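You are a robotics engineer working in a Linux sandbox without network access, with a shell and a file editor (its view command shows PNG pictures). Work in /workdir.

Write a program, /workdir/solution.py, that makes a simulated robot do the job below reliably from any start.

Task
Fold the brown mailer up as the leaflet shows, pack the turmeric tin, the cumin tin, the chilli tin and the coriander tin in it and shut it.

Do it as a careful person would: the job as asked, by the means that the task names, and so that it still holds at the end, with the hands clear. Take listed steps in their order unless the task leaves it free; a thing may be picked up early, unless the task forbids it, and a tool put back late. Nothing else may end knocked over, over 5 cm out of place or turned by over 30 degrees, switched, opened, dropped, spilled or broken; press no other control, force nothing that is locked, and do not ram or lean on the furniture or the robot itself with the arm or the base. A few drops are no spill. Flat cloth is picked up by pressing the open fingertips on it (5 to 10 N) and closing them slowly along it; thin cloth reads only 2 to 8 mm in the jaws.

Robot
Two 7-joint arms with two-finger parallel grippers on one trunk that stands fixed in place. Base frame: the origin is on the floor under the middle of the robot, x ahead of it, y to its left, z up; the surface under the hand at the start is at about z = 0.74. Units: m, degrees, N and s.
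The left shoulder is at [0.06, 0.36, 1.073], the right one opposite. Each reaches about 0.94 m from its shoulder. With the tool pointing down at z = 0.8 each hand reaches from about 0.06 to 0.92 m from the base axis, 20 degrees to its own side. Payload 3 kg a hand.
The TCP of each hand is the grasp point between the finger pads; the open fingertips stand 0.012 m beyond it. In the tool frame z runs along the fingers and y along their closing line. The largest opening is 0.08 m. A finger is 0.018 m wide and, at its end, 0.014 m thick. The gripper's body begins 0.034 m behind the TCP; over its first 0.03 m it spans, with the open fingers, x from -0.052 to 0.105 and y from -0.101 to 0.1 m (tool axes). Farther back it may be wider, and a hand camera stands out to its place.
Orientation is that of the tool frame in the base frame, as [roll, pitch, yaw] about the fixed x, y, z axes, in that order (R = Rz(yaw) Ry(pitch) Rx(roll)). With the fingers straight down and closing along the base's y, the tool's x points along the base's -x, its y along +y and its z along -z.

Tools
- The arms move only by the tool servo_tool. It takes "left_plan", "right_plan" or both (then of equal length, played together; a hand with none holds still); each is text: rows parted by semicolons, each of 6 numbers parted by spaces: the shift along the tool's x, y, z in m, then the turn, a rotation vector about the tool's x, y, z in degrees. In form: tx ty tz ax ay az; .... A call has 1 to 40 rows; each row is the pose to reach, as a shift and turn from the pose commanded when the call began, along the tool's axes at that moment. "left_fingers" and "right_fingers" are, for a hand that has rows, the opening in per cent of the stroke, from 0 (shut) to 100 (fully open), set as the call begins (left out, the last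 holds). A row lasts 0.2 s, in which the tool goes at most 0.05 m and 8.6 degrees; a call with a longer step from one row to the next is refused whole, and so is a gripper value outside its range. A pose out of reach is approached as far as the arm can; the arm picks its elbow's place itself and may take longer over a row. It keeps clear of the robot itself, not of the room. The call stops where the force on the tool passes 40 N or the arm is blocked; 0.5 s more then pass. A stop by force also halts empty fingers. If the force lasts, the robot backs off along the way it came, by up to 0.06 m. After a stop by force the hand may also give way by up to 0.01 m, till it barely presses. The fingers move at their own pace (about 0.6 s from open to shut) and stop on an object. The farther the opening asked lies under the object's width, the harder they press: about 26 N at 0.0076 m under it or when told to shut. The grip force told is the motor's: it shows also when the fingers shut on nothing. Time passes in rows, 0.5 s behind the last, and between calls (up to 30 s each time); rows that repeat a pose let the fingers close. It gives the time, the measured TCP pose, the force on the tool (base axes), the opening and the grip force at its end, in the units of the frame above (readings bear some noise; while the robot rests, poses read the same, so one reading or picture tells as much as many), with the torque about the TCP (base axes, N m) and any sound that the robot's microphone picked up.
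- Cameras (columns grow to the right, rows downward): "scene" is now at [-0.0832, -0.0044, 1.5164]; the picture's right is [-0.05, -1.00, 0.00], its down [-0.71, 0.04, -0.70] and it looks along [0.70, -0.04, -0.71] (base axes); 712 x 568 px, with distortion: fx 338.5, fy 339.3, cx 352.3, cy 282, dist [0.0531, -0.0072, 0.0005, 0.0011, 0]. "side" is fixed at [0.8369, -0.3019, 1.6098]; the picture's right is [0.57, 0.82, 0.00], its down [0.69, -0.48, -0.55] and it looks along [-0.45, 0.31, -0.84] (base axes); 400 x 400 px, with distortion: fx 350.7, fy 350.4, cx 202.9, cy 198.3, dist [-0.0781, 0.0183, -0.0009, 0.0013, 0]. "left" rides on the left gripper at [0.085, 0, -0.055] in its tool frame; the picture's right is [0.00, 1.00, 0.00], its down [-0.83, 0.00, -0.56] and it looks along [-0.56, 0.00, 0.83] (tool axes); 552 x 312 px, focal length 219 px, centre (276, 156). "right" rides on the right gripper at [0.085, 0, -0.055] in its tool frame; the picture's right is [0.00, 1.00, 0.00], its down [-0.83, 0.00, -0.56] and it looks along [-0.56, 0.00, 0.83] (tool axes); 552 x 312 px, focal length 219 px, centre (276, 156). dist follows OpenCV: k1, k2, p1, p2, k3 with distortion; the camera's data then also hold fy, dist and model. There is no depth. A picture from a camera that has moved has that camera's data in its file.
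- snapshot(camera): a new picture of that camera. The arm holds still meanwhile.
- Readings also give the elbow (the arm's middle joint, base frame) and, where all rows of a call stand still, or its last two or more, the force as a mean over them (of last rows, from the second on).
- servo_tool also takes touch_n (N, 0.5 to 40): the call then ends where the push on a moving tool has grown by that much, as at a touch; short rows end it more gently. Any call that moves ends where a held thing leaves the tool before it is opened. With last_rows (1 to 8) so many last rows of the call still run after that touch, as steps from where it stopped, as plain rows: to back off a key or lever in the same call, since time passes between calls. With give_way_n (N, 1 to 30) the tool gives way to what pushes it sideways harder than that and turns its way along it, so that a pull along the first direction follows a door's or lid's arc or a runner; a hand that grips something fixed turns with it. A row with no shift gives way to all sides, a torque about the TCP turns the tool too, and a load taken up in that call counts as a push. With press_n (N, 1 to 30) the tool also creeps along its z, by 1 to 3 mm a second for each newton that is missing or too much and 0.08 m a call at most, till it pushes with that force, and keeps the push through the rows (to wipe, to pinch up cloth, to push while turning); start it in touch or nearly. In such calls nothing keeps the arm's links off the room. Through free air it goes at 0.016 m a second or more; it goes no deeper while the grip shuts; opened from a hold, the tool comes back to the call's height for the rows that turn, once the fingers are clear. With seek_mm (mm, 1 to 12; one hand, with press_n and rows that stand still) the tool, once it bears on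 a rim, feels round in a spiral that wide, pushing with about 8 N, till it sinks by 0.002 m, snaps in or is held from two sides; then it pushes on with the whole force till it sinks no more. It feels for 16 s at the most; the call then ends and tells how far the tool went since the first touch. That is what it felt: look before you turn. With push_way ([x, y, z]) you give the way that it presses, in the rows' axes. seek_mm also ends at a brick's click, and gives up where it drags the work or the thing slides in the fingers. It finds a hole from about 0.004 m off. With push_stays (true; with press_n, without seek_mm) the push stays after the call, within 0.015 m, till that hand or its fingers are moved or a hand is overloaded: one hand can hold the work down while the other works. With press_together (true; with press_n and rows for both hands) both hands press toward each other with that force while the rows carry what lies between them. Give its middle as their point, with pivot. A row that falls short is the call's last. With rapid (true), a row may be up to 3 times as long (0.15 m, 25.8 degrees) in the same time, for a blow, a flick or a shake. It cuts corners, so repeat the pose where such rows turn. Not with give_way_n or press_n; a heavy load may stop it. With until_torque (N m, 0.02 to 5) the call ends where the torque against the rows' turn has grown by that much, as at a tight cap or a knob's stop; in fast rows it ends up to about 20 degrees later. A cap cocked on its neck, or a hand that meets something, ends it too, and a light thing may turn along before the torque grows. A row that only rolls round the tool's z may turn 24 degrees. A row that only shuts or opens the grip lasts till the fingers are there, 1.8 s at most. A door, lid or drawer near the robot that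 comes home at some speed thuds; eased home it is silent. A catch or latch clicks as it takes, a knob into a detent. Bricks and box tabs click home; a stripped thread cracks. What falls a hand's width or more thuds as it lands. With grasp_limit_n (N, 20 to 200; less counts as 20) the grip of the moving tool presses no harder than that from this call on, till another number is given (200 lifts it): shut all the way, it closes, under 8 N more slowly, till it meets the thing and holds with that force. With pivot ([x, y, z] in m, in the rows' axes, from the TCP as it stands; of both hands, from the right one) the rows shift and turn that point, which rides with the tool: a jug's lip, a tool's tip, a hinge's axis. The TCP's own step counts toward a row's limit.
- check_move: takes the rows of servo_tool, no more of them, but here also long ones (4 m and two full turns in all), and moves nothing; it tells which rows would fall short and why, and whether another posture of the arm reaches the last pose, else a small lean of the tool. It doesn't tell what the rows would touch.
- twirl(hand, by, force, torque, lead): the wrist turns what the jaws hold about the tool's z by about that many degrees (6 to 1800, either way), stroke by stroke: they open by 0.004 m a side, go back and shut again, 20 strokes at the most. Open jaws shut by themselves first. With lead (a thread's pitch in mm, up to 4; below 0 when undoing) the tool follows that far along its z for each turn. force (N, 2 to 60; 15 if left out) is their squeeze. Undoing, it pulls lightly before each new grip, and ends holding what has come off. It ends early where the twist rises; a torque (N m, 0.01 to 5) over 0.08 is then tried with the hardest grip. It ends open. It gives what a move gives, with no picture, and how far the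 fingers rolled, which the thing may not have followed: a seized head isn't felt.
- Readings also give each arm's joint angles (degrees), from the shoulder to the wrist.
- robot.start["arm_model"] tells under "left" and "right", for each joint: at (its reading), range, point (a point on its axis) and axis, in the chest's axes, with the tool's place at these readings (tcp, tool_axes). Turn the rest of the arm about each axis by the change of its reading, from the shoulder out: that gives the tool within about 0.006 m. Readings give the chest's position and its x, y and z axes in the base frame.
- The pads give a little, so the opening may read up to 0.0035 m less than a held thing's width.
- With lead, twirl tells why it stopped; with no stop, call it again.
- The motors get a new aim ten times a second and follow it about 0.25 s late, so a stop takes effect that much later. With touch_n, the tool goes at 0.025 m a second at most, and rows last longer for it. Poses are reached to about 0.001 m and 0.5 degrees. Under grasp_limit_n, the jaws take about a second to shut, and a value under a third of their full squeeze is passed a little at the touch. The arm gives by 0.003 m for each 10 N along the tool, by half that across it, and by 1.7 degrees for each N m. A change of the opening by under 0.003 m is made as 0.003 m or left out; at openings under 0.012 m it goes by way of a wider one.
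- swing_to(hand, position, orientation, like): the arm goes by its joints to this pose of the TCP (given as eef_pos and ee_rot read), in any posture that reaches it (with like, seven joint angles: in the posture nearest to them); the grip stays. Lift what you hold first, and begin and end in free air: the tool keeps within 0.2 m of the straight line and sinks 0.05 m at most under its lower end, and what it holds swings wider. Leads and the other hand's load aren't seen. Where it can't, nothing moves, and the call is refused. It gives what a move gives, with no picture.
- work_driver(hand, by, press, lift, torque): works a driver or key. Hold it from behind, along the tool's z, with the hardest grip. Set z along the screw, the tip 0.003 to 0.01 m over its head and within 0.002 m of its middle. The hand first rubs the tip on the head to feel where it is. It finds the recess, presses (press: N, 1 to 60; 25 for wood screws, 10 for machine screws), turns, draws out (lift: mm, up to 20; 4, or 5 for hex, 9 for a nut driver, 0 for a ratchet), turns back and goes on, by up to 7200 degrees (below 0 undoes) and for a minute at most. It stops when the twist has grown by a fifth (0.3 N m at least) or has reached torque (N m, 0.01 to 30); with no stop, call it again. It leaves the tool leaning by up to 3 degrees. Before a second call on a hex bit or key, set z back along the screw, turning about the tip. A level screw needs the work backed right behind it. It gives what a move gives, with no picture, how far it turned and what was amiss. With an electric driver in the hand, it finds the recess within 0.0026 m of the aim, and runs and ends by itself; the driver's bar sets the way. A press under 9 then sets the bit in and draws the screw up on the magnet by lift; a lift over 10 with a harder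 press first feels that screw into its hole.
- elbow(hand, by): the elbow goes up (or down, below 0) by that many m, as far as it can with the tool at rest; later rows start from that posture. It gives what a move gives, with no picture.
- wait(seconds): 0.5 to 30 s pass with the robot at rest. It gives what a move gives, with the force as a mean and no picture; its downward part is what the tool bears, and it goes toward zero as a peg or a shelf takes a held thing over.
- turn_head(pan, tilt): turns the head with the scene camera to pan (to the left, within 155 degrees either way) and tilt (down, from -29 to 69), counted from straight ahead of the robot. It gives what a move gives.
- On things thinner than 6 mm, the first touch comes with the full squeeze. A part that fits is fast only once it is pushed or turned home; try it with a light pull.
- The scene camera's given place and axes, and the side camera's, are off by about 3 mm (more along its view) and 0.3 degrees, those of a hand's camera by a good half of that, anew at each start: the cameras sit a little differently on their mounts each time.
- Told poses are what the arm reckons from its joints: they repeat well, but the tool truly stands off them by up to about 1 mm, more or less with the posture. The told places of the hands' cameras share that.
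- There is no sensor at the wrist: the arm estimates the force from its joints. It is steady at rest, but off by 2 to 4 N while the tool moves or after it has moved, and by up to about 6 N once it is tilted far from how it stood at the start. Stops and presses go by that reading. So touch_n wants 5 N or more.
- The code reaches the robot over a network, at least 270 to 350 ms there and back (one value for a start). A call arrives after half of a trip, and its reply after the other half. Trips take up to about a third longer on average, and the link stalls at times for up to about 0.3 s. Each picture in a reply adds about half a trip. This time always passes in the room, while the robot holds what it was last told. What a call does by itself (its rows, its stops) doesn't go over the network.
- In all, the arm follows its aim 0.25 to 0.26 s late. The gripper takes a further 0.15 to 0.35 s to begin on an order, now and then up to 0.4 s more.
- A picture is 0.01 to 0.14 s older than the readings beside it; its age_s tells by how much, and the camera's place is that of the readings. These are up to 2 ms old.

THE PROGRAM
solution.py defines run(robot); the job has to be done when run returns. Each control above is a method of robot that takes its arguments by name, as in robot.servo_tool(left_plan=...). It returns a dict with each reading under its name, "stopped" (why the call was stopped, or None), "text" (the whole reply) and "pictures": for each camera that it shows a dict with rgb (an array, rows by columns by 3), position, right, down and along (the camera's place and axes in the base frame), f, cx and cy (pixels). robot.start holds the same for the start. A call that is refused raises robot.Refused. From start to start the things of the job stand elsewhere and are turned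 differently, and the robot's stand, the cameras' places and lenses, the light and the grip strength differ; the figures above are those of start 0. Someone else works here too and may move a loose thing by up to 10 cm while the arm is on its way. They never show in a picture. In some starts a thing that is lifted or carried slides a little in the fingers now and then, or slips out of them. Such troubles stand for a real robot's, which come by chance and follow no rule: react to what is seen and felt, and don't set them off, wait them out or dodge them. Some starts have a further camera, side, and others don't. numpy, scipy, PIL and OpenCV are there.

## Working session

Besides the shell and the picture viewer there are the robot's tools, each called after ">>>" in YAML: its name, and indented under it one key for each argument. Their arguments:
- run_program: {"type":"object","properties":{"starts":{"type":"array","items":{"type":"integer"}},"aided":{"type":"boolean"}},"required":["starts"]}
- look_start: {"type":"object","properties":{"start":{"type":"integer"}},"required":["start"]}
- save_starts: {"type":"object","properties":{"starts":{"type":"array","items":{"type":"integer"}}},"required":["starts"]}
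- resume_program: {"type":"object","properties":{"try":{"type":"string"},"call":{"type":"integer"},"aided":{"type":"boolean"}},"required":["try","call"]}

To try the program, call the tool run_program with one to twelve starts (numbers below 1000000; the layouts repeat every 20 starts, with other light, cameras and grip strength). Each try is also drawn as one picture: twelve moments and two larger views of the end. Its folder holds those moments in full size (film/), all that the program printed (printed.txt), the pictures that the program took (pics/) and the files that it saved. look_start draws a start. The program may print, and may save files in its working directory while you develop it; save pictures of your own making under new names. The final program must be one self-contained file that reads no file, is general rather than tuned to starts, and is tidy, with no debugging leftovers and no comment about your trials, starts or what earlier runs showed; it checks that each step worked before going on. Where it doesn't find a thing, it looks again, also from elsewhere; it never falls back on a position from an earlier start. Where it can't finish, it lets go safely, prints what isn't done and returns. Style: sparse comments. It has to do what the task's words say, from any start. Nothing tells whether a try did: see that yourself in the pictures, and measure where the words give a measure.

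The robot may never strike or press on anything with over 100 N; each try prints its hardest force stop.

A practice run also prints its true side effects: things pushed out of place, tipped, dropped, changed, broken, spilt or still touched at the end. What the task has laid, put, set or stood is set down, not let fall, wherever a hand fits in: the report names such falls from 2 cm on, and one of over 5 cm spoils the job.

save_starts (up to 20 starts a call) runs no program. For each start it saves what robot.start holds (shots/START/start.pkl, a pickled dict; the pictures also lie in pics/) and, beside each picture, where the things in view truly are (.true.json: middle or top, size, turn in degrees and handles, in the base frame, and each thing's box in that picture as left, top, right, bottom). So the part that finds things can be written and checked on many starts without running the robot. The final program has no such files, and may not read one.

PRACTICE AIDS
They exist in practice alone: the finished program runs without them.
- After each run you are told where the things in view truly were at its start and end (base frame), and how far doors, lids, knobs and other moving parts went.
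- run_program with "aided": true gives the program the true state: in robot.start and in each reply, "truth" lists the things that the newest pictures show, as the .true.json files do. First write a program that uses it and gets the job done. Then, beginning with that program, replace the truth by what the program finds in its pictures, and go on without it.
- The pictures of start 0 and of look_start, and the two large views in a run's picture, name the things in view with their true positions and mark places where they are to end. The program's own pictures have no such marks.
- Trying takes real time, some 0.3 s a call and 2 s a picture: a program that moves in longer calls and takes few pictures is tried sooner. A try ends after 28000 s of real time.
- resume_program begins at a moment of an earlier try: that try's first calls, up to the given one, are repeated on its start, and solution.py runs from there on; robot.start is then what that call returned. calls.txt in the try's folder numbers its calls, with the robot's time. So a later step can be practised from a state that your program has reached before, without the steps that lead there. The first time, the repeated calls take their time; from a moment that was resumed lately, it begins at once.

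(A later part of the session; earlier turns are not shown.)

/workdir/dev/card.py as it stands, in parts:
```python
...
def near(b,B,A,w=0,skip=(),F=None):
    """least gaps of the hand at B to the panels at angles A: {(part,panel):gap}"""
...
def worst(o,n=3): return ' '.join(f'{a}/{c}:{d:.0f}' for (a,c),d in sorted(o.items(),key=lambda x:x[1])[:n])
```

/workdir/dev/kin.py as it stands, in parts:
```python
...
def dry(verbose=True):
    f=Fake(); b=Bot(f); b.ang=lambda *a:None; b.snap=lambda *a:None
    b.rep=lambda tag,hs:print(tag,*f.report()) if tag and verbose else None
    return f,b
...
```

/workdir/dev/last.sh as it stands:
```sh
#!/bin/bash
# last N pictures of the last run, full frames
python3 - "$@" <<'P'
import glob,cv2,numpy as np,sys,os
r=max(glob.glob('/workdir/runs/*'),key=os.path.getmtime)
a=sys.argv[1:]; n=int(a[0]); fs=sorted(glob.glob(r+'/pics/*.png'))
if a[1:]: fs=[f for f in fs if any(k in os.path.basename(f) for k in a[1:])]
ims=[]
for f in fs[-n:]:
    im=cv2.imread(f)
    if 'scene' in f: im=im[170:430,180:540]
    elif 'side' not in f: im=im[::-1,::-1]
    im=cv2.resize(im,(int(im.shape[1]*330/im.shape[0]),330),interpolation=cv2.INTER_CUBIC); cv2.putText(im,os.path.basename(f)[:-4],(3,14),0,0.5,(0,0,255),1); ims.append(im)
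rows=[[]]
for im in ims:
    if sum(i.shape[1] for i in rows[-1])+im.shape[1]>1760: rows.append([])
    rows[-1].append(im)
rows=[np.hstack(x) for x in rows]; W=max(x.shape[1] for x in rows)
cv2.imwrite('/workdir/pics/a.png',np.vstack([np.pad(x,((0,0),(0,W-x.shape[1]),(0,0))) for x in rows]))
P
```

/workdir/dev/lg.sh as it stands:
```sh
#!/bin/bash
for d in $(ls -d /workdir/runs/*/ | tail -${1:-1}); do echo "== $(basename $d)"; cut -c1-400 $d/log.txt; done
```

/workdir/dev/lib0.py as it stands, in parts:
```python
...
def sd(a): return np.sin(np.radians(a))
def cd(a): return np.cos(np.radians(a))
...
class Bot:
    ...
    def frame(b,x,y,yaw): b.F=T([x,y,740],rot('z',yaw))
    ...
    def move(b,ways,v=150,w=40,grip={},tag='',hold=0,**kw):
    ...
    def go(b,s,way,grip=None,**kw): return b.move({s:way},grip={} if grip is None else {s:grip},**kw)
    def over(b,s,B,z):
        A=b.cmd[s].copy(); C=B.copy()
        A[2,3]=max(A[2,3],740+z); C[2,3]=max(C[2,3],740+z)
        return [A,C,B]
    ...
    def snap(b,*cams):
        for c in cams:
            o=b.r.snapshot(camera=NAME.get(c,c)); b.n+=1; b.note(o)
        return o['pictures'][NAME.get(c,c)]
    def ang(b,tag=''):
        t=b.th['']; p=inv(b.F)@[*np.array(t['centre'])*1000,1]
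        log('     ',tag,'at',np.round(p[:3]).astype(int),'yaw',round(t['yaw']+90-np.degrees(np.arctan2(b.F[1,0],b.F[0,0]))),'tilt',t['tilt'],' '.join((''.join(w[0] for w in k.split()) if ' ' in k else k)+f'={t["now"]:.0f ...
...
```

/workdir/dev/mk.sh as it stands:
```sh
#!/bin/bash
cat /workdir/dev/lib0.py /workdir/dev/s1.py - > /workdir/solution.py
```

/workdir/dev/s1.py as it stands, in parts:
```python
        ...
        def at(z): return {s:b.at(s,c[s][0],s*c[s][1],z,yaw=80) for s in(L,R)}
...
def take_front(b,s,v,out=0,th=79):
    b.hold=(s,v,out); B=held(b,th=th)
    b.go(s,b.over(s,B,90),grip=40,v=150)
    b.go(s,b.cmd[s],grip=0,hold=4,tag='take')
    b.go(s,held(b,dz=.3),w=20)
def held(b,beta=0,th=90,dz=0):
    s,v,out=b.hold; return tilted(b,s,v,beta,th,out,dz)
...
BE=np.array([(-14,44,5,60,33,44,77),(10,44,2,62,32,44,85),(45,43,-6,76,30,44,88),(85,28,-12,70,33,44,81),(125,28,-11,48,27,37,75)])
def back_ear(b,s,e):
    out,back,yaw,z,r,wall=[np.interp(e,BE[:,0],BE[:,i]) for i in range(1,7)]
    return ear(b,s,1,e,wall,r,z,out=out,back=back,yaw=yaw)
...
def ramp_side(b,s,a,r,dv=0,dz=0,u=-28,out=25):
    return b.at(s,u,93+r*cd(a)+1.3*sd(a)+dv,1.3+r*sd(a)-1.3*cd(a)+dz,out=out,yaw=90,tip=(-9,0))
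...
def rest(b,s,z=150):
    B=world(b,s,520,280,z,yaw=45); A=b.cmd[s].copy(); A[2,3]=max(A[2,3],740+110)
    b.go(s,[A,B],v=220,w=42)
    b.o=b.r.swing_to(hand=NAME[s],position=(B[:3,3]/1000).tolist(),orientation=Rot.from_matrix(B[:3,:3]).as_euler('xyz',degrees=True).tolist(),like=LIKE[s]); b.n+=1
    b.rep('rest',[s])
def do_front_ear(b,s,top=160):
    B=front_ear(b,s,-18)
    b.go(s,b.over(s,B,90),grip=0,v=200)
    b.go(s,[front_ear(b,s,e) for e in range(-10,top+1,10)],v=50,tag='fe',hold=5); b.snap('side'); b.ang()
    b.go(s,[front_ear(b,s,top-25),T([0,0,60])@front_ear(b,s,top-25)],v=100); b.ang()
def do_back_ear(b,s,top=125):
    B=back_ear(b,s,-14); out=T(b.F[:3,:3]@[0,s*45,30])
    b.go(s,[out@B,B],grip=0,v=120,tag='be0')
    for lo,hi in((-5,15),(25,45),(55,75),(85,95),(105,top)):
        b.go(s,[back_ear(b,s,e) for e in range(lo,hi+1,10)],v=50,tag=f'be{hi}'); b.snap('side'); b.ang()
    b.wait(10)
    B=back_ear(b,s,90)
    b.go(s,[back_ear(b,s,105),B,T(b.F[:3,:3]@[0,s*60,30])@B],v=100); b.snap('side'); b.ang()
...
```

```bash
cd /workdir; cat dev/kin.py dev/card.py dev/util.py; ls runs; ls shots; ls start0/pics
```

```text
import numpy as np,pickle
from scipy.spatial.transform import Rotation as Rot
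exec(open('/workdir/dev/lib0.py').read().replace("LOG=open('log.txt','w')","import sys; LOG=sys.stdout"))
AM=pickle.load(open('/workdir/shots/7/start.pkl','rb'))['arm_model']
def screw(ax,p,deg):
    M=Rot.from_rotvec(np.radians(deg)*ax).as_matrix(); return T(p-M@p,M)
class Arm:
    def __init__(a,s):
        m=AM[NAME[s]]; a.s=s; a.q0=np.array(m['at']); a.rng=np.array(m['range'])
        a.ax=np.array(m['axis']); a.ax/=np.linalg.norm(a.ax,axis=1)[:,None]
        a.p=np.array(m['point'])*1000+[0,0,1073]
        a.tool=T(np.array(m['tcp'])*1000+[0,0,1073],Rot.from_matrix(np.array(m['tool_axes']).T).as_matrix())
        p,ax=a.p,a.ax.copy(); S=[]; ax[4]*=-s
        def cap(l,n,A,B,r):
            for t in np.linspace(0,1,max(2,int(np.linalg.norm(B-A)/20)+1)): S.append((l,n,A+(B-A)*t,r))
        b=-s*ax[5]*np.sign(ax[5][1])
        cap(2,'upper',p[1],p[2],58); cap(3,'elbow',p[3]-ax[3]*50,p[3]+ax[3]*50,58)
        cap(4,'fore',p[4]-ax[4]*384,p[4]-ax[4]*210,56)
        cap(4,'fore2',p[4]-ax[4]*200+b*40,p[4]-ax[4]*60+b*85,36)
        cap(4,'bulge',p[4]+b*40,p[4]+b*85,46)
        cap(5,'l6',p[4]-b*5,p[6]+[0,0,107],46)
        cap(5,'l6top',p[6]+[0,0,150],p[6]+[0,0,80],44)
        cap(6,'l7',p[6]+[0,0,80],p[6]+[0,0,40],44)
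        W=lambda *x:(a.tool@[*x,1])[:3]
        cap(6,'knob',W(0,-s*0,-135),W(0,-70,-135),22)
        for z in(-54,-80): cap(6,'body',W(0,-81,z),W(0,81,z),21)
        cap(6,'box',W(-38,0,-56),W(-38,0,-66),17); cap(6,'cam',W(93,0,-65),W(93,0,-65),19); cap(6,'brk',W(30,0,-92),W(80,0,-72),7)
        a.S=S; a.l=np.array([x[0] for x in S]); a.c=np.array([[*x[2],1] for x in S]); a.r=np.array([x[3] for x in S])
    def fk(a,q):
        M=np.eye(4); Ms=[]; J=[]
        for i in range(7):
            J.append((M[:3,:3]@a.ax[i],(M@[*a.p[i],1])[:3]))
            M=M@screw(a.ax[i],a.p[i],q[i]-a.q0[i]); Ms.append(M)
        E=M@a.tool
        return E,np.array(Ms),np.array([[*np.cross(w,E[:3,3]-p)/1000,*w] for w,p in J]).T
    def spheres(a,q):
        return np.einsum('nij,nj->ni',a.fk(q)[1][a.l],a.c)[:,:3]
    def ik(a,q,B,null=None):
        q=np.array(q,float)
        for _ in range(200):
            E,_,J=a.fk(q); e=np.r_[(B-E)[:3,3]/1000,Rot.from_matrix(B[:3,:3]@E[:3,:3].T).as_rotvec()]
            Jp=J.T@inv(J@J.T+1e-5*np.eye(6)); d=Jp@e
            if null is not None: d+=(np.eye(7)-Jp@J)@np.radians(null-q)*.2
            q+=np.degrees(d*min(1,.1/max(abs(d).max(),1e-9)))
            if abs(d).max()<3e-4: break
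        return q
ARM={s:Arm(s) for s in(L,R)}
def clear(ql,qr):
    A,B=ARM[L],ARM[R]; d=np.linalg.norm(A.spheres(ql)[:,None]-B.spheres(qr)[None],axis=2)-A.r[:,None]-B.r[None]
    i,j=np.unravel_index(d.argmin(),d.shape); return round(d.min()),A.S[i][1],B.S[j][1]
if __name__=='__main__':
    for tag,ql,qr in [('blk',[17.3,30.8,11.9,128.3,0.4,34.9,-154.7],[18.4,-3.7,17.1,149.4,-26.9,22.2,60.6]),
      ('blk',[16.3,28.6,14.1,133.5,0.1,31.5,-152.4],[-65.1,-38.4,131.8,140.3,56.3,14.6,22.0]),
      ('touch',[22.7,9.2,13.8,139.7,-2.4,31.2,-51.3],[-2.4,14.9,40.6,136.0,-16.4,33.3,-39.1]),
      ('ok',[28.4,5.9,5.2,143.7,-1.3,30.4,34.6],[-25.9,9.4,57.1,144.2,-16.4,32.0,45.0]),
      ('ok',[14.0,7.9,22.1,144.5,29.8,21.1,-81.4],[-10.2,19.5,49.9,133.4,-25.6,36.0,-30.9]),
      ('blk?',[5.7,8.8,30.1,143.8,63.2,22.5,-113.5],[-9.6,20.1,50.0,132.3,-26.3,38.1,-29.8]),
      ('touch',[13.3,7.9,22.9,144.4,29.0,21.1,-80.5],[-6.3,17.1,45.3,139.3,1.8,18.9,-55.0])]:
        print(tag,clear(ql,qr),ARM[L].fk(ql)[0][:3,3],ARM[R].fk(qr)[0][:3,3])
    print(ARM[L].ax,ARM[L].rng)
def stand(s,q):
    A=ARM[s]; c=A.spheres(q); k=A.l>=3
    d=np.linalg.norm(np.maximum(0,np.c_[c[k,0]-155,c[k,2]-740]),axis=1)-A.r[k]
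    return round(d.min())
def table(s,q):
    A=ARM[s]; c=A.spheres(q); d=c[:,2]-740-A.r; i=d.argmin(); return round(d[i]),A.S[i][1]
def wall(q): return round((ARM[R].spheres(q)[:,1]-ARM[R].r).min()+530)
def margin(s,q):
    d=np.minimum(q-ARM[s].rng[:,0],ARM[s].rng[:,1]-q); return round(d.min()),int(d.argmin())+1
class Fake:
    def __init__(f,null=0):
        f.q={s:ARM[s].q0.copy() for s in(L,R)}; f.c={s:ARM[s].fk(f.q[s])[0] for s in(L,R)}; f.start=f.out(); f.worst=[]
    def out(f):
        o=dict(time=0,stopped=None,text='',pictures={})
        for s in(L,R):
            n=NAME[s]; o.update({n+'_eef_pos':f.c[s][:3,3]/1000,n+'_ee_rot':Rot.from_matrix(f.c[s][:3,:3]).as_euler('xyz',degrees=True),n+'_width':0,n+'_force':np.zeros(3),n+'_joint angles':f.q[s].round(1)})
        return o
    def servo_tool(f,**a):
        P={s:[np.array(r.split(),float) for r in a[NAME[s]+'_plan'].split(';')] for s in(L,R) if NAME[s]+'_plan' in a}; c0=dict(f.c)
        for i in range(len(list(P.values())[0])):
            for s in P:
                f.c[s]=c0[s]@T(P[s][i][:3]*1000,Rot.from_rotvec(P[s][i][3:],degrees=True).as_matrix()); f.q[s]=ARM[s].ik(f.q[s],f.c[s])
            f.worst.append((clear(f.q[L],f.q[R]),min(stand(s,f.q[s]) for s in P),min(margin(s,f.q[s])+(NAME[s][0],) for s in P),min(table(s,f.q[s]) for s in P),wall(f.q[R])))
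        return f.out()
    def swing_to(f,hand,position,orientation,like=None):
        s=L if hand=='left' else R; f.c[s]=T(np.array(position)*1000,Rot.from_euler('xyz',orientation,degrees=True).as_matrix())
        f.q[s]=ARM[s].ik(like,f.c[s],np.array(like,float)); return f.out()
    def wait(f,seconds): return f.out()
    def report(f):
        w=f.worst; f.worst=[]
        return ('arms',min(x[0] for x in w),'stand',min(x[1] for x in w),'joint',min(x[2] for x in w),'table',min(x[3] for x in w),'wall',min(x[4] for x in w)) if w else ''
def dry(verbose=True):
    f=Fake(); b=Bot(f); b.ang=lambda *a:None; b.snap=lambda *a:None
    b.rep=lambda tag,hs:print(tag,*f.report()) if tag and verbose else None
    return f,b
def family(s,B,q=None):
    A=ARM[s]; E=A.fk(A.q0)[0]; q=A.q0
    mid=join(s,np.r_[560,s*100,950,0,0,split(s,B)[5]/2])
    for X,Y in((E,mid),(mid,B)):
        p,r=split(s,X),split(s,Y)
        for t in np.linspace(0,1,8): q=A.ik(q,join(s,p+(r-p)*t))
    out=[q]
    for sg in(1,-1):
        x=q; prev=None
        for _ in range(14):
            n=np.linalg.svd(A.fk(x)[2])[2][-1]
            if prev is None: n*=sg*np.sign(n[0]-n[2]+1e-9)
            elif n@prev<0: n=-n
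            prev=n; x=A.ik(x+n*14,B)
            out=out+[x] if sg>0 else [x]+out
    return out
def elbow(s,q): return (ARM[s].fk(q)[1][2]@[*ARM[s].p[3],1])[:3]
def track(s,q,path,step=True):
    Q=[]; A=ARM[s]; P=[path[0]]
    for X,Y in zip(path,path[1:]):
        p,r=split(s,X),split(s,Y); n=max(1,int(max(gap(X,Y)[0]/25,gap(X,Y)[1]/8))); P+=[join(s,p+(r-p)*(i+1)/n) for i in range(n)]
    for B in P: q=A.ik(q,B); Q.append(q)
    return np.array(Q)
def sph(s,Q): return np.array([ARM[s].spheres(q) for q in Q])
def cl2(s,SA,SB):
    A,B=ARM[s],ARM[-s]; d=np.linalg.norm(SA[:,:,None]-SB[:,None],axis=3)-A.r[None,:,None]-B.r[None,None]
    k,i,j=np.unravel_index(d.argmin(),d.shape); return round(d.min()),A.S[i][1],B.S[j][1]
def good(s,Q):
    return min(margin(s,q)[0] for q in Q), min(table(s,q)[0] for q in Q), round(np.abs(np.diff(Q,axis=0)).max()) if len(Q)>1 else 0
# card model: panel sample points in the box frame, clearance to the hand's parts
import numpy as np,cv2
from kin import *
def fill(poly,step=3):
    poly=np.array(poly,float); lo,hi=poly.min(0),poly.max(0)
    P=[(x,y) for x in np.arange(lo[0],hi[0],step*2) for y in np.arange(lo[1],hi[1],step*2) if cv2.pointPolygonTest(poly.astype(np.float32),(float(x),float(y)),False)>=0]
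    for a,c in zip(poly,np.roll(poly,1,0)): P+=list(np.linspace(a,c,int(np.linalg.norm(a-c)/2)+2))
    P=np.array(P); return np.c_[P,P[:,0]*0+1.3,P[:,0]*0+1]
def rect(a,b,c,d): return [(a,c),(b,c),(b,d),(a,d)]
PAN={'base':(None,None,None,rect(-54,54,-93,93)),
 'fw':('base',(-54,0),(0,1),rect(-108.5,-54,-89,89)),'bw':('base',(54,0),(0,-1),rect(54,109,-89,89)),
 'lid':('bw',(109,0),(0,-1),rect(109,214,-82,82)),'tf':('lid',(214,0),(0,-1),rect(214,262.5,-77,77))}
for s,n in((1,'l'),(-1,'r')):
    m=lambda P:[(u,s*v) for u,v in P]
    ear=[(56.5,89),(56.5,138),(93,138),(107,124),(107,89)]
    PAN[n+'fe']=('fw',(0,s*89),(s,0),m([(-u,v) for u,v in ear])); PAN[n+'be']=('bw',(0,s*89),(s,0),m(ear))
    PAN[n+'ow']=('base',(0,s*93),(s,0),m(rect(-54,54,93,148))); PAN[n+'wt']=(n+'ow',(0,s*148),(s,0),m(rect(-52,52,148,154)))
    PAN[n+'iw']=(n+'wt',(0,s*154),(s,0),m(rect(-50,50,154,208)))
    PAN[n+'lw']=('lid',(0,s*82),(s,0),m([(112,82),(112,88),(125,101),(152,125),(165,128),(192,127),(205,86),(205,82)]))
PTS={k:fill(v[3]) for k,v in PAN.items()}
def frames(A,F=np.eye(4)):
    M={'base':F}
    for k,(par,p,ax,_) in PAN.items():
        if par: M[k]=M[par]@screw(np.array([*ax,0.]),np.array([*p,1.3]),A.get(k,0))
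    return M
def box(P,lo,hi):
    d=np.maximum(np.array(lo)-P,P-np.array(hi)); return np.linalg.norm(np.maximum(d,0),axis=1)+np.minimum(d.max(1),0)
def seg(P,a,c,r):
    a,c=np.array(a,float),np.array(c,float); t=np.clip((P-a)@(c-a)/max((c-a)@(c-a),1e-9),0,1); return np.linalg.norm(P-a-t[:,None]*(c-a),axis=1)-r
def parts(P,w):
    D={}
    for n,g in(('f+',1),('f-',-1)):
        Q=P*[1,g,1]; Q[:,1]-=w/2; sl=np.clip((-4-Q[:,2])*.5,0,12)
        d=np.c_[abs(Q[:,0])-9,np.maximum(-Q[:,1],Q[:,1]-14-sl),np.maximum(Q[:,2]-12.4,-34-Q[:,2])]
        D[n]=np.linalg.norm(np.maximum(d,0),axis=1)+np.minimum(d.max(1),0)
    D['body']=box(P,(-20,-101,-100),(20,101,-34)); D['box']=box(P,(-52,-15,-78),(-20,15,-42))
    D['cam']=np.minimum(seg(P,(93,0,-65),(93,0,-65),19),seg(P,(30,0,-92),(80,0,-72),7)); D['l7']=seg(P,(0,0,-145),(0,0,-210),46)
    return D
CORN=np.array([[x,y,z,1] for x in(-20,20) for y in(-101,101) for z in(-100,-34)]+[[-52,y,z,1] for y in(-15,15) for z in(-78,-42)])
def near(b,B,A,w=0,skip=(),F=None):
    """least gaps of the hand at B to the panels at angles A: {(part,panel):gap}"""
    M=frames(A,b.F if F is None else F); out={}
    for k in PAN:
        P=(PTS[k]@(inv(B)@M[k]).T)[:,:3]
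        for n,d in parts(P,w).items():
            if not(n[0]=='f' and k in skip): out[n,k]=d.min()-1.3
    out['body','table']=(CORN@B.T)[:,2].min()-740; out['cam','table']=(B@[93,0,-65,1])[2]-19-740
    out['f','table']=min((B@[x,y,12.4,1])[2] for x in(-9,9) for y in(-w/2-14,w/2+14))-740
    return out
def worst(o,n=3): return ' '.join(f'{a}/{c}:{d:.0f}' for (a,c),d in sorted(o.items(),key=lambda x:x[1])[:n])
import json,cv2,numpy as np
def load(path):
    p=json.load(open(path.replace('.png','.json')))
    p={k:(np.array(v) if isinstance(v,list) else v) for k,v in p.items()}
    p['rgb']=cv2.imread(path)[:,:,::-1].copy()
    return p
def project(p,P):
    d=np.asarray(P)-p['position']
    z=d@p['along']; x=d@p['right']/z; y=d@p['down']/z
    if 'dist' in p:
        k1,k2,p1,p2,k3=p['dist']; r=x*x+y*y; g=1+r*(k1+r*(k2+r*k3))
        x,y=x*g+2*p1*x*y+p2*(r+2*x*x),y*g+p1*(r+2*y*y)+2*p2*x*y
    return np.stack([p['cx']+p['f']*x,p['cy']+p.get('fy',p['f'])*y],-1)
import glob
def truth(s):
    th={}
    for f in sorted(glob.glob(f'/workdir/shots/{s}/pics/*.true.json')):
        d=json.load(open(f))
        for t in (d if isinstance(d,list) else d['things']):
            if t['name']=='leaflet':
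                if abs(t['yaw']+90)<40: th['L']=t
            else: th[t['name']]=t
    return th
def ortho(p,xr,yr,z=0.74,s=1000):
    X,Y=np.meshgrid(np.arange(xr[1],xr[0],-1/s),np.arange(yr[1],yr[0],-1/s),indexing='ij')
    q=project(p,np.stack([X,Y,X*0+z],-1)).astype(np.float32)
    return cv2.remap(np.ascontiguousarray(p['rgb'][:,:,::-1]),q[...,0],q[...,1],cv2.INTER_LINEAR)
002_start0
003_start0
004_start0
005_start7
006_start7
007_start7
008_start7
009_start7
010_start7
011_start7
012_start7
013_start7
014_start7
015_start7
016_start7
017_start7
018_start7
019_start7
020_start16
020_start8
021_start16
021_start8
022_start8
023_start8
024_start8
025_start8
026_start8
027_start8
028_start8
029_start8
0
1
10
11
12
13
14
15
16
17
18
19
2
3
4
5
6
7
8
9
000_left.json
000_left.png
000_right.json
000_right.png
000_scene.json
000_scene.png
000_side.json
000_side.png
```

View /workdir/start0/pics/000_scene.png

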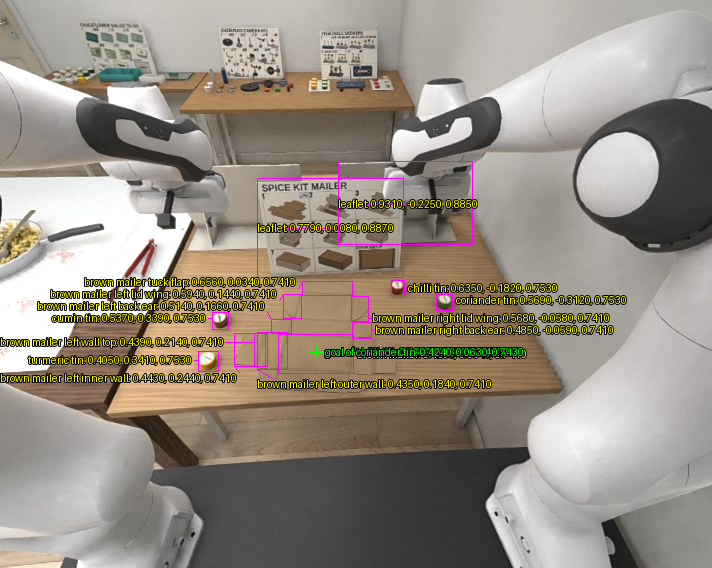

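```bash
cd /workdir; cat > dev/d1.py <<'E'
import sys; sys.path.insert(0,'/workdir/dev')
from card import *
exec(open('/workdir/dev/s1.py').read())
f,b=dry(); b.frame(500,0,0)
BE[:,6]=[79,81,83,81,78]
for v,out,th in((60,12,90),(60,12,99),(62,0,99),(62,0,96)):
    b.hold=(L,v,out); B=held(b,th=th)
    print(v,out,th,[ (bw,worst(near(b,B,dict(fw=th,bw=bw,lid=4),w=2,skip=['fw']),1)) for bw in(76,79,82,85,88)])
for e in (-14,10,45,65,85,105,125):
    B=back_ear(b,R,e)
    print(e,worst(near(b,B,dict(fw=99,bw=np.interp(e,BE[:,0],BE[:,6]),lid=4,rbe=e),w=0,skip=[]),5))
E
python3 dev/d1.py
```

```text
60 12 90 [(76, 'f+/lfe:15'), (79, 'f+/lfe:15'), (82, 'f+/lfe:15'), (85, 'body/llw:11'), (88, 'body/lid:4')]
60 12 99 [(76, 'body/lid:9'), (79, 'body/lid:4'), (82, 'body/lid:-3'), (85, 'body/lid:-9'), (88, 'body/llw:-14')]
62 0 99 [(76, 'body/llw:9'), (79, 'body/lid:4'), (82, 'body/lid:-3'), (85, 'body/lid:-9'), (88, 'body/lid:-14')]
62 0 96 [(76, 'body/lid:14'), (79, 'body/llw:10'), (82, 'body/lid:4'), (85, 'body/lid:-3'), (88, 'body/lid:-9')]
-14 f+/rbe:-2 body/table:10 f-/rbe:11 body/rlw:11 cam/table:12
10 f+/rbe:0 cam/table:12 f-/rbe:14 box/rlw:14 body/table:18
45 f+/rbe:1 cam/table:7 box/rlw:9 f-/rbe:12 f-/row:24
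65 f+/rbe:0 f-/rbe:10 box/rlw:18 body/rfe:20 body/rlw:25
85 f+/rbe:2 f-/rbe:7 body/rlw:11 body/rfe:15 body/fw:28
105 f+/rbe:1 f-/rbe:5 body/rlw:10 body/rfe:19 body/fw:19
125 f+/rbe:0 f-/rbe:2 body/rlw:9 box/lid:12 box/rlw:12
```

```bash
cd /workdir; sed -i 's/^BE=np.array.*/BE=np.array([(-14,44,5,60,33,44,79),(10,44,2,62,32,44,81),(45,43,-6,76,30,44,83),(85,28,-12,70,33,44,81),(125,28,-11,48,27,37,77)])/' dev/s1.py
dev/mk.sh <<'E'
def main(b):
    b.frame(500,0,0); b.hold=(L,60,12)
    rest(b,R); b.snap('side'); b.ang()
    b.go(L,held(b,th=99),w=20,tag='prop'); b.snap('side'); b.ang()
    do_back_ear(b,R)
    b.snap('scene',R)
E
```

```text
(no output)
```

>>> resume_program:
  try: "026_start8"
  call: 115
  aided: true

```text
start 8: the program ran to its end; ended at 347 s after 21 calls; force stops 0; side effects: kit front is still touched; picture: runs/030_start8/film.png
truly, at the start (base frame, m): brown mailer middle [0.36, -0.059, 0.741], turned -74.0 degrees; turmeric tin middle [0.498, 0.28, 0.753], turned 157.0 degrees; brown mailer inside top [0.363, -0.058, 0.743], turned -74.0 degrees; cumin tin middle [0.472, 0.191, 0.753], turned 104.0 degrees; chilli tin middle [0.506, -0.215, 0.753], turned -12.0 degrees; coriander tin middle [0.645, -0.335, 0.753], turned -128.0 degrees; brown mailer left lid wing middle [0.488, 0.083, 0.741], turned to 0.0 degrees (shut 90.0, open 0.0); brown mailer left back ear middle [0.406, 0.072, 0.741], turned to 0.0 degrees (shut 90.0, open 0.0); brown mailer tuck flap middle [0.589, 0.005, 0.741], turned to -0.0 degrees (shut 90.0, open 0.0); brown mailer right inner wall middle [0.409, -0.235, 0.741], turned to 0.0 degrees (shut 90.0, open 0.0); leaflet middle [0.735, -0.014, 0.887], turned -89.0 degrees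; brown mailer lid middle [0.515, -0.016, 0.741], turned to -0.0 degrees (shut 90.0, open 0.0); brown mailer left inner wall middle [0.311, 0.116, 0.741], turned to 0.0 degrees (shut 90.0, open 0.0); brown mailer right wall top middle [0.401, -0.205, 0.741], turned to 0.0 degrees (shut 90.0, open 0.0); brown mailer left wall top middle [0.319, 0.087, 0.741], turned to 0.0 degrees (shut 90.0, open 0.0); brown mailer right back ear middle [0.467, -0.147, 0.741], turned to 0.0 degrees (shut 90.0, open 0.0)
truly, at the end (base frame, m): brown mailer middle [0.5, -0.001, 0.742], turned -90.0 degrees; turmeric tin middle [0.609, 0.29, 0.753], turned -158.0 degrees; brown mailer inside top [0.504, -0.001, 0.743], turned -90.0 degrees; cumin tin middle [0.569, 0.195, 0.753], turned 102.0 degrees; chilli tin middle [0.58, -0.289, 0.753], turned -27.0 degrees; coriander tin middle [0.645, -0.335, 0.753], turned -128.0 degrees; brown mailer left front ear middle [0.449, 0.113, 0.767], turned to 0.1 degrees (shut 90.0, open 0.0); brown mailer front wall middle [0.45, -0.001, 0.769], turned to 98.6 degrees (shut 90.0, open 0.0); brown mailer right inner wall middle [0.5, -0.183, 0.742], turned to -0.0 degrees (shut 90.0, open 0.0); brown mailer right wall top middle [0.5, -0.153, 0.742], turned to 0.1 degrees (shut 90.0, open 0.0); brown mailer left outer wall middle [0.499, 0.12, 0.742], turned to 0.5 degrees (shut 90.0, open 0.0); brown mailer right back ear middle [0.537, -0.097, 0.772], turned to 74.9 degrees (shut 90.0, open 0.0); brown mailer right lid wing middle [0.573, -0.102, 0.848], turned to 0.2 degrees (shut 90.0, open 0.0); brown mailer right outer wall middle [0.5, -0.122, 0.742], turned to 0.0 degrees (shut 90.0, open 0.0); brown mailer right front ear middle [0.45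, -0.114, 0.768], turned to 0.0 degrees (shut 90.0, open 0.0); brown mailer left wall top middle [0.499, 0.151, 0.742], turned to -0.1 degrees (shut 90.0, open 0.0)
truly, parts that move: brown mailer left lid wing turns from 90 (shut) to 0 (open) degrees: 0 at the start, 0 to 0.6 on the way, 0.6 at the end; brown mailer left back ear turns from 90 (shut) to 0 (open) degrees: 0 at the start, -1.2 to 0 on the way, -1.2 at the end; brown mailer tuck flap turns from 90 (shut) to 0 (open) degrees: -0 at the start, -0 to -0 on the way, -0 at the end; brown mailer right inner wall turns from 90 (shut) to 0 (open) degrees: 0 at the start, 0 to 0 on the way, -0 at the end; brown mailer lid turns from 90 (shut) to 0 (open) degrees: -0 at the start, -0 to 4.2 on the way, 4.2 at the end; brown mailer left inner wall turns from 90 (shut) to 0 (open) degrees: 0 at the start, 0 to 0.1 on the way, 0.1 at the end; brown mailer right wall top turns from 90 (shut) to 0 (open) degrees: 0 at the start, 0 to 0.1 on the way, 0.1 at the end; brown mailer left wall top turns from 90 (shut) to 0 (open) degrees: 0 at the start, -0.1 to 0 on the way, -0.1 at the end
```

```bash
cd /workdir; dev/lg.sh; dev/last.sh 9
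```

```text
== 030_start8
[2] rest t=316 r F[ 0 -1 -1] w0.0  
       at [ 0 -1  3] yaw 0 tilt 1 bw=78 fw=90 lid=4
[4] prop t=318 l F[-1  0  1] w2.9  
       at [ 0 -1  2] yaw 0 tilt 0 bw=78 fw=99 lid=4
[6] be0 t=321 r F[ 0 -2  2] w0.0  
[7] be15 t=323 r F[ 1 -2  0] w0.0  
       at [-1 -2  2] yaw 0 tilt 0 bw=78? fw=99 lid=4? rbe=13
[9] be45 t=325 r F[ 1 -2  0] w0.0  
       at [-2 -2  2] yaw -1 tilt 0 bw=78? fw=99 lid=4? rbe=42
[11] be75 t=327 r F[ 1 -2  0] w0.0  
       at [ 0 -1  2] yaw 0 tilt 0 bw=78? fw=99 lid=4? rbe=76
[13] be95 t=329 r F[ 0 -2  4] w0.0  
       at [0 0 2] yaw 0 tilt 0 bw=78? fw=98 lid=4? rbe=94
[15] be125 t=331 r F[ 0 -2  1] w0.0  
       at [0 0 2] yaw 0 tilt 0 bw=80 fw=98 lid=4? rbe=126
       at [ 0 -1  2] yaw 0 tilt 0 bw=80? fw=99 lid=4? rbe=75
```

View /workdir/pics/a.png

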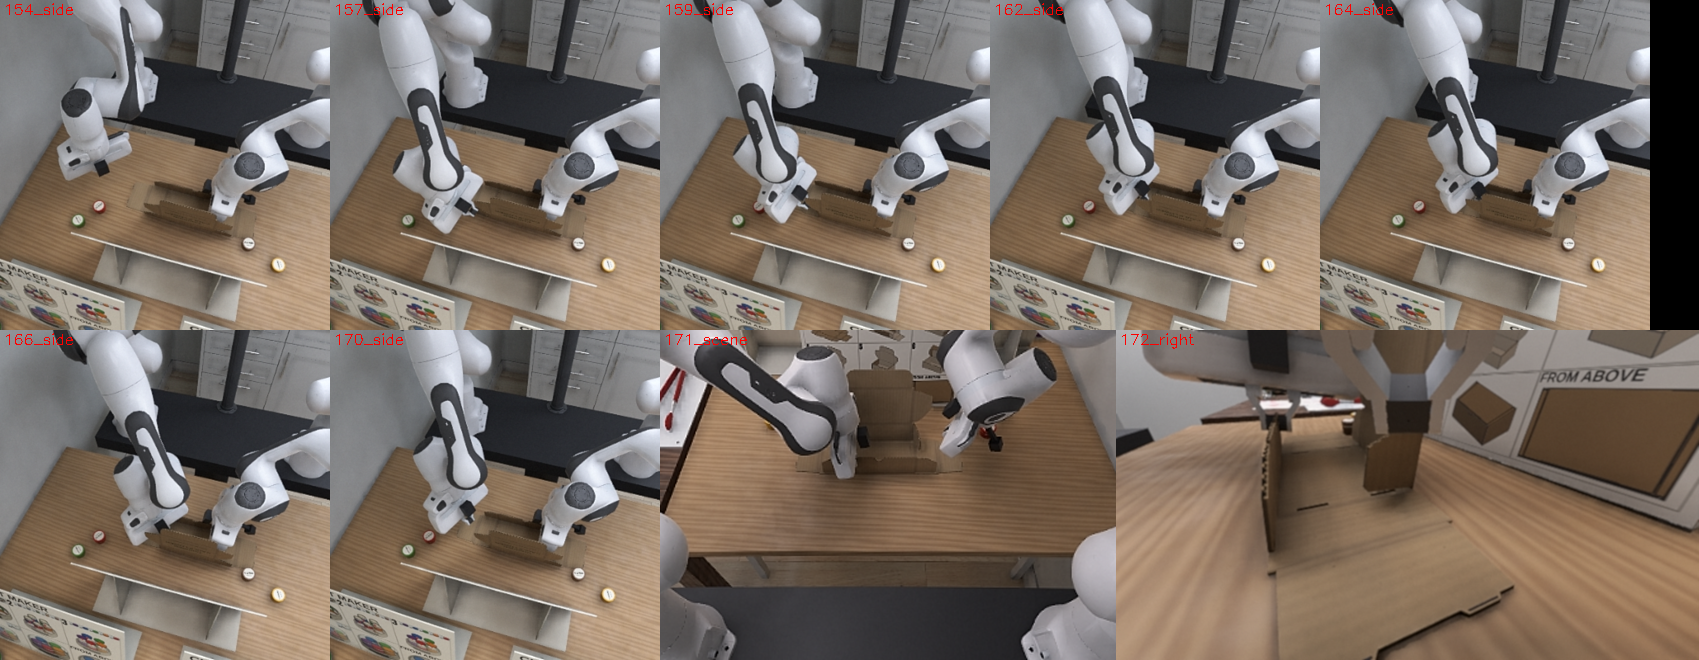

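```bash
cd /workdir
cat >> dev/s1.py <<'E'
def raise_side(b,s,beta=20,u=-25,top=60):
    def ramp(a,r,dv=0,dz=0): return ramp_side(b,s,a,r,dv,dz,u=u,out=30)
    B=ramp(0,130,dz=4)
    b.go(s,b.over(s,ramp(0,130,dz=15),100),grip=0,v=200)
    b.go(-s,[held(b,a,90-a/2) for a in range(5,beta+1,5)],v=50,tag='pitched'); b.snap('side'); b.ang()
    b.go(s,[B,ramp(0,108,dz=4)],v=40,tag='under'); b.snap(s,'side'); b.ang()
    As=np.linspace(beta,0,6)[1:]
    b.move({-s:[held(b,a,90-a/2) for a in As],s:[ramp(0,108-3*(1-a/beta),dz=4+14*(1-a/beta)) for a in As]},v=30,tag='level'); b.snap(s,'side'); b.ang()
    b.go(-s,held(b,dz=-3),v=10,tag='down')
    for lo,hi in((15,25),(30,50),(55,90)):
        b.go(s,[ramp(a,np.interp(a,[15,50],[108,92]),np.interp(a,[15,30,50],[0,0,0]),np.interp(a,[15,50],[-9,0])) for a in range(lo,hi+1,5)],v=40,tag=str(hi)); b.snap('side'); b.ang()
    def tipat(phi,d=35):
        v=93-6*sd(phi/2)-d*sd(phi)+1.3*cd(phi); z=56.3+6*cd(phi/2)+d*cd(phi)+1.3*sd(phi)
        return b.at(s,u,v,z,out=30,yaw=90,tip=(-9,0))
    for lo,hi in((10,30),(40,60),(70,90)):
        b.go(s,[tipat(p) for p in range(lo,hi+1,10)],v=40,tag=f'phi{hi}'); b.snap('side'); b.ang()
    b.go(s,[tipat(p) for p in range(80,0,-20)]+[ramp(a,92) for a in(80,70,60)]+[ramp(60,92,40,30)],v=80,tag='off'); b.snap('side',s,'scene'); b.ang()
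E
cat > dev/d1.py <<'E'
import sys; sys.path.insert(0,'/workdir/dev')
from card import *
exec(open('/workdir/dev/s1.py').read())
f,b=dry(); b.frame(500,0,0)
rest(b,L); rest(b,R); take_front(b,L,60,12)
do_front_ear(b,R); raise_side(b,R)
for a in (0,15,20,25,30,40,50,70,90):
    B=ramp_side(b,R,a,np.interp(a,[15,50],[108,92]),0,np.interp(a,[15,50],[-9,0]),u=-25,out=30)
    print(a,worst(near(b,B,dict(fw=90,bw=78,lid=4,rbe=90,rfe=90,row=a),w=0,skip=[]),5))
E
python3 dev/d1.py
```

```text
rest arms (212, 'knob', 'bulge') stand 355 joint (30, 4, 'l') table (195, 'body') wall 93
rest arms (321, 'knob', 'body') stand 355 joint (30, 4, 'r') table (195, 'body') wall 79
take arms (232, 'box', 'body') stand 189 joint (27, 4, 'l') table (65, 'body') wall 80
fe arms (24, 'box', 'body') stand 197 joint (23, 4, 'r') table (59, 'body') wall 80
pitched arms (43, 'box', 'body') stand 223 joint (26, 4, 'r') table (12, 'cam') wall 62
under arms (208, 'box', 'bulge') stand 225 joint (32, 4, 'r') table (1, 'cam') wall 60
level arms (210, 'box', 'bulge') stand 213 joint (32, 4, 'r') table (4, 'cam') wall 69
down arms (213, 'box', 'box') stand 212 joint (37, 4, 'l') table (72, 'cam') wall 72
25 arms (201, 'box', 'box') stand 229 joint (31, 4, 'r') table (16, 'cam') wall 72
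50 arms (170, 'box', 'box') stand 236 joint (30, 4, 'r') table (39, 'cam') wall 80
90 arms (119, 'box', 'box') stand 249 joint (30, 4, 'r') table (70, 'cam') wall 94
phi30 arms (101, 'box', 'box') stand 259 joint (33, 4, 'r') table (90, 'cam') wall 112
phi60 arms (83, 'box', 'box') stand 253 joint (34, 4, 'r') table (77, 'cam') wall 112
phi90 arms (73, 'box', 'box') stand 244 joint (36, 4, 'r') table (59, 'cam') wall 112
off arms (75, 'box', 'box') stand 247 joint (27, 4, 'r') table (65, 'cam') wall 86
0 f/table:-18 cam/table:-12 f+/riw:-2 f-/riw:-2 body/table:17
15 f+/riw:-1 f-/riw:-1 f/table:10 cam/table:16 body/riw:31
20 f+/riw:-2 f-/riw:-2 f/table:20 cam/table:26 body/riw:30
25 f+/riw:-4 f-/riw:-4 f/table:28 body/riw:29 cam/table:34
30 f+/riw:-5 f-/riw:-5 body/riw:28 f/table:37 f+/rwt:37
40 f+/riw:-5 f-/riw:-5 body/riw:25 f+/rwt:33 f-/rwt:33
50 f+/riw:-4 f-/riw:-4 body/riw:22 f+/rwt:30 f-/rwt:30
70 f+/riw:0 f-/riw:0 body/rlw:11 body/riw:23 f+/rwt:29
90 body/rlw:-1 f+/riw:0 f-/riw:0 body/lid:25 body/riw:26
```

```bash
cd /workdir; python3 - <<'E'
s=open('dev/s1.py').read(); s=s[:s.index('def raise_side')]
s+='''def raise_side(b,s,beta=24,u=-34,top=90):
    def tipat(v,z): return b.at(s,u,v,z,out=30,yaw=90,tip=(-9,0))
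    def ramp(a,r): return tipat(93+r*cd(a)+1.3*sd(a),1.3+r*sd(a)-1.3*cd(a))
    def curl(phi,d=35): return tipat(93-6*sd(phi/2)-d*sd(phi)+1.3*cd(phi),56.3+6*cd(phi/2)+d*cd(phi)+1.3*sd(phi))
    b.go(s,b.over(s,tipat(225,25),100),grip=0,v=200)
    b.go(-s,[held(b,a,90-a/2) for a in np.linspace(0,beta,6)[1:]],v=50,tag='pitched'); b.snap('side'); b.ang()
    b.go(s,[tipat(222,13),tipat(201,13)],v=40,tag='under'); b.snap(s,'side'); b.ang()
    As=np.linspace(1,0,6)[1:]
    b.move({-s:[held(b,a*beta,90-a*beta/2) for a in As],s:[tipat(198+3*a,16-3*a) for a in As]},v=50,tag='level'); b.snap(s,'side'); b.ang()
    b.go(-s,held(b,dz=-3),v=10,tag='down')
    for lo,hi in((10,25),(30,50),(55,90)):
        b.go(s,[ramp(a,np.interp(a,[10,50],[105,92])) for a in range(lo,hi+1,5)],v=40,tag=str(hi)); b.snap('side'); b.ang()
    for lo,hi in((10,30),(40,60),(70,top)):
        b.go(s,[curl(p) for p in range(lo,hi+1,10)],v=40,tag=f'phi{hi}'); b.snap('side'); b.ang()
    b.go(s,[curl(p) for p in range(top-10,0,-20)]+[ramp(a,92) for a in(80,70,60)]+[tipat(185,110)],v=80,tag='off'); b.snap('side',s,'scene'); b.ang()
'''
open('dev/s1.py','w').write(s)
E
dev/mk.sh <<'E'
def main(b):
    b.frame(500,0,0); b.hold=(L,60,12)
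    rest(b,R)
    b.go(L,held(b),w=20)
    do_front_ear(b,R)
    raise_side(b,R)
E
tail -3 runs/030_start8/calls.txt
```

```text
134 345.4 s snapshot
135 346.0 s snapshot
136 346.6 s snapshot
```

>>> resume_program:
  try: "030_start8"
  call: 134
  aided: true

```text
start 8: the program ran to its end; ended at 399 s after 33 calls; force stops 0; side effects: kit front is still touched; picture: runs/031_start8/film.png
truly, at the start (base frame, m): brown mailer middle [0.36, -0.059, 0.741], turned -74.0 degrees; turmeric tin middle [0.498, 0.28, 0.753], turned 157.0 degrees; brown mailer inside top [0.363, -0.058, 0.743], turned -74.0 degrees; cumin tin middle [0.472, 0.191, 0.753], turned 104.0 degrees; chilli tin middle [0.506, -0.215, 0.753], turned -12.0 degrees; coriander tin middle [0.645, -0.335, 0.753], turned -128.0 degrees; brown mailer left lid wing middle [0.488, 0.083, 0.741], turned to 0.0 degrees (shut 90.0, open 0.0); brown mailer left back ear middle [0.406, 0.072, 0.741], turned to 0.0 degrees (shut 90.0, open 0.0); brown mailer tuck flap middle [0.589, 0.005, 0.741], turned to -0.0 degrees (shut 90.0, open 0.0); brown mailer right inner wall middle [0.409, -0.235, 0.741], turned to 0.0 degrees (shut 90.0, open 0.0); leaflet middle [0.735, -0.014, 0.887], turned -89.0 degrees; brown mailer lid middle [0.515, -0.016, 0.741], turned to -0.0 degrees (shut 90.0, open 0.0); brown mailer left inner wall middle [0.311, 0.116, 0.741], turned to 0.0 degrees (shut 90.0, open 0.0); brown mailer right wall top middle [0.401, -0.205, 0.741], turned to 0.0 degrees (shut 90.0, open 0.0); brown mailer left wall top middle [0.319, 0.087, 0.741], turned to 0.0 degrees (shut 90.0, open 0.0); brown mailer right back ear middle [0.467, -0.147, 0.741], turned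 to 0.0 degrees (shut 90.0, open 0.0)
truly, at the end (base frame, m): brown mailer middle [0.5, -0.001, 0.742], turned -90.0 degrees; turmeric tin middle [0.609, 0.29, 0.753], turned -158.0 degrees; brown mailer inside top [0.504, -0.001, 0.743], turned -90.0 degrees; cumin tin middle [0.57, 0.195, 0.753], turned 102.0 degrees; chilli tin middle [0.58, -0.289, 0.753], turned -27.0 degrees; coriander tin middle [0.645, -0.335, 0.753], turned -128.0 degrees; brown mailer left front ear middle [0.446, 0.113, 0.768], turned to 0.1 degrees (shut 90.0, open 0.0); brown mailer front wall middle [0.446, -0.001, 0.769], turned to 90.4 degrees (shut 90.0, open 0.0); brown mailer right inner wall middle [0.499, -0.125, 0.817], turned to 21.2 degrees (shut 90.0, open 0.0); brown mailer left outer wall middle [0.5, 0.12, 0.742], turned to 0.4 degrees (shut 90.0, open 0.0); brown mailer right wall top middle [0.499, -0.13, 0.787], turned to 31.4 degrees (shut 90.0, open 0.0); brown mailer left wall top middle [0.5, 0.151, 0.742], turned to -0.1 degrees (shut 90.0, open 0.0); brown mailer left back ear middle [0.562, 0.113, 0.766], turned to -1.2 degrees (shut 90.0, open 0.0); brown mailer right outer wall middle [0.499, -0.112, 0.763], turned to 49.6 degrees (shut 90.0, open 0.0); brown mailer back wall middle [0.561, -0.001, 0.768], turned to 73.4 degrees (shut 90.0, open 0.0); brown mailer left inner wall middle [0.5, 0.182, 0.742], turned to 0.1 degrees (shut 90.0, open 0.0)
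truly, parts that move: brown mailer left lid wing turns from 90 (shut) to 0 (open) degrees: 0 at the start, 0 to 0.6 on the way, 0.6 at the end; brown mailer left back ear turns from 90 (shut) to 0 (open) degrees: 0 at the start, -1.2 to 0 on the way, -1.2 at the end; brown mailer tuck flap turns from 90 (shut) to 0 (open) degrees: -0 at the start, -0 to -0 on the way, -0 at the end; brown mailer right inner wall turns from 90 (shut) to 0 (open) degrees: 0 at the start, 0 to 46.6 on the way, 21.2 at the end; brown mailer lid turns from 90 (shut) to 0 (open) degrees: -0 at the start, -0 to 4.2 on the way, 2.9 at the end; brown mailer left inner wall turns from 90 (shut) to 0 (open) degrees: 0 at the start, 0 to 0.1 on the way, 0.1 at the end; brown mailer right wall top turns from 90 (shut) to 0 (open) degrees: 0 at the start, 0 to 61.9 on the way, 31.4 at the end; brown mailer left wall top turns from 90 (shut) to 0 (open) degrees: 0 at the start, -0.1 to 0 on the way, -0.1 at the end
```

```bash
cd /workdir; dev/lg.sh; dev/last.sh 15
```

```text
== 031_start8
[2] rest t=349 r F[1 0 2] w0.0  
[5] fe t=360 r F[ 1 -1  2] w0.0  
       at [-1 -1  2] yaw 0 tilt 0 bw=76 fw=90 lid=3? rbe=75 rfe=158
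       at [ 0 -1  2] yaw 0 tilt 0 bw=76? fw=90 lid=3 rbe=75 rfe=87
[9] pitched t=369 l F[0 0 1] w2.9  
       at [ 4 -1 24] yaw 0 tilt 24 bw=74 fw=79 lid=3? rbe=75? rfe=87?
[11] under t=371 r F[ 2 -2  0] w0.0  
       at [ 5  0 24] yaw 0 tilt 24 bw=74 fw=79 lid=3? rbe=75? rfe=87
[14] level t=374 l F[0 3 4] w2.9 r F[ 0 -3 -1] w0.0  
       at [0 0 2] yaw 0 tilt 0 bw=74 fw=90 lid=3? rbe=75? rfe=87 riw=5 row=10 rwt=6
[17] down t=376 l F[0 2 9] w2.9  
[18] 25 t=379 r F[-2 -4  0] w0.0  
       at [0 0 1] yaw 0 tilt 0 bw=74? fw=90 lid=3? rbe=75 rfe=87 riw=12 row=18 rwt=13
[20] 50 t=382 r F[ 0 -3 -2] w0.0  
       at [0 0 2] yaw 0 tilt 0 bw=74? fw=90 lid=3? rbe=75 rfe=87 riw=7 row=42 rwt=14
[22] 90 t=387 r F[ 0 -3  0] w0.0  
       at [0 0 2] yaw 0 tilt 0 bw=74? fw=90 lid=3? rbe=87 rfe=89 riw=6 row=83 rwt=13
[24] phi30 t=389 r F[ 0 -4  2] w0.0  
       at [-1  0  2] yaw 0 tilt 0 bw=74? fw=90 lid=3? rbe=91 rfe=90 riw=10 row=90 rwt=18
[26] phi60 t=391 r F[ 0 -2  4] w0.0  
       at [0 0 1] yaw 0 tilt 0 bw=74? fw=90 lid=3? rbe=94 rfe=90 riw=13 row=90 rwt=44
[28] phi90 t=393 r F[1 0 7] w0.0  
       at [0 0 1] yaw 0 tilt 0 bw=74 fw=90 lid=3? rbe=93 rfe=89 riw=47 row=88 rwt=62
[30] off t=397 r F[ 1 -1  0] w0.0  
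       at [ 0 -1  2] yaw 0 tilt 0 bw=73 fw=90 lid=3? rbe=93? rfe=89? riw=21 row=50 rwt=31
```

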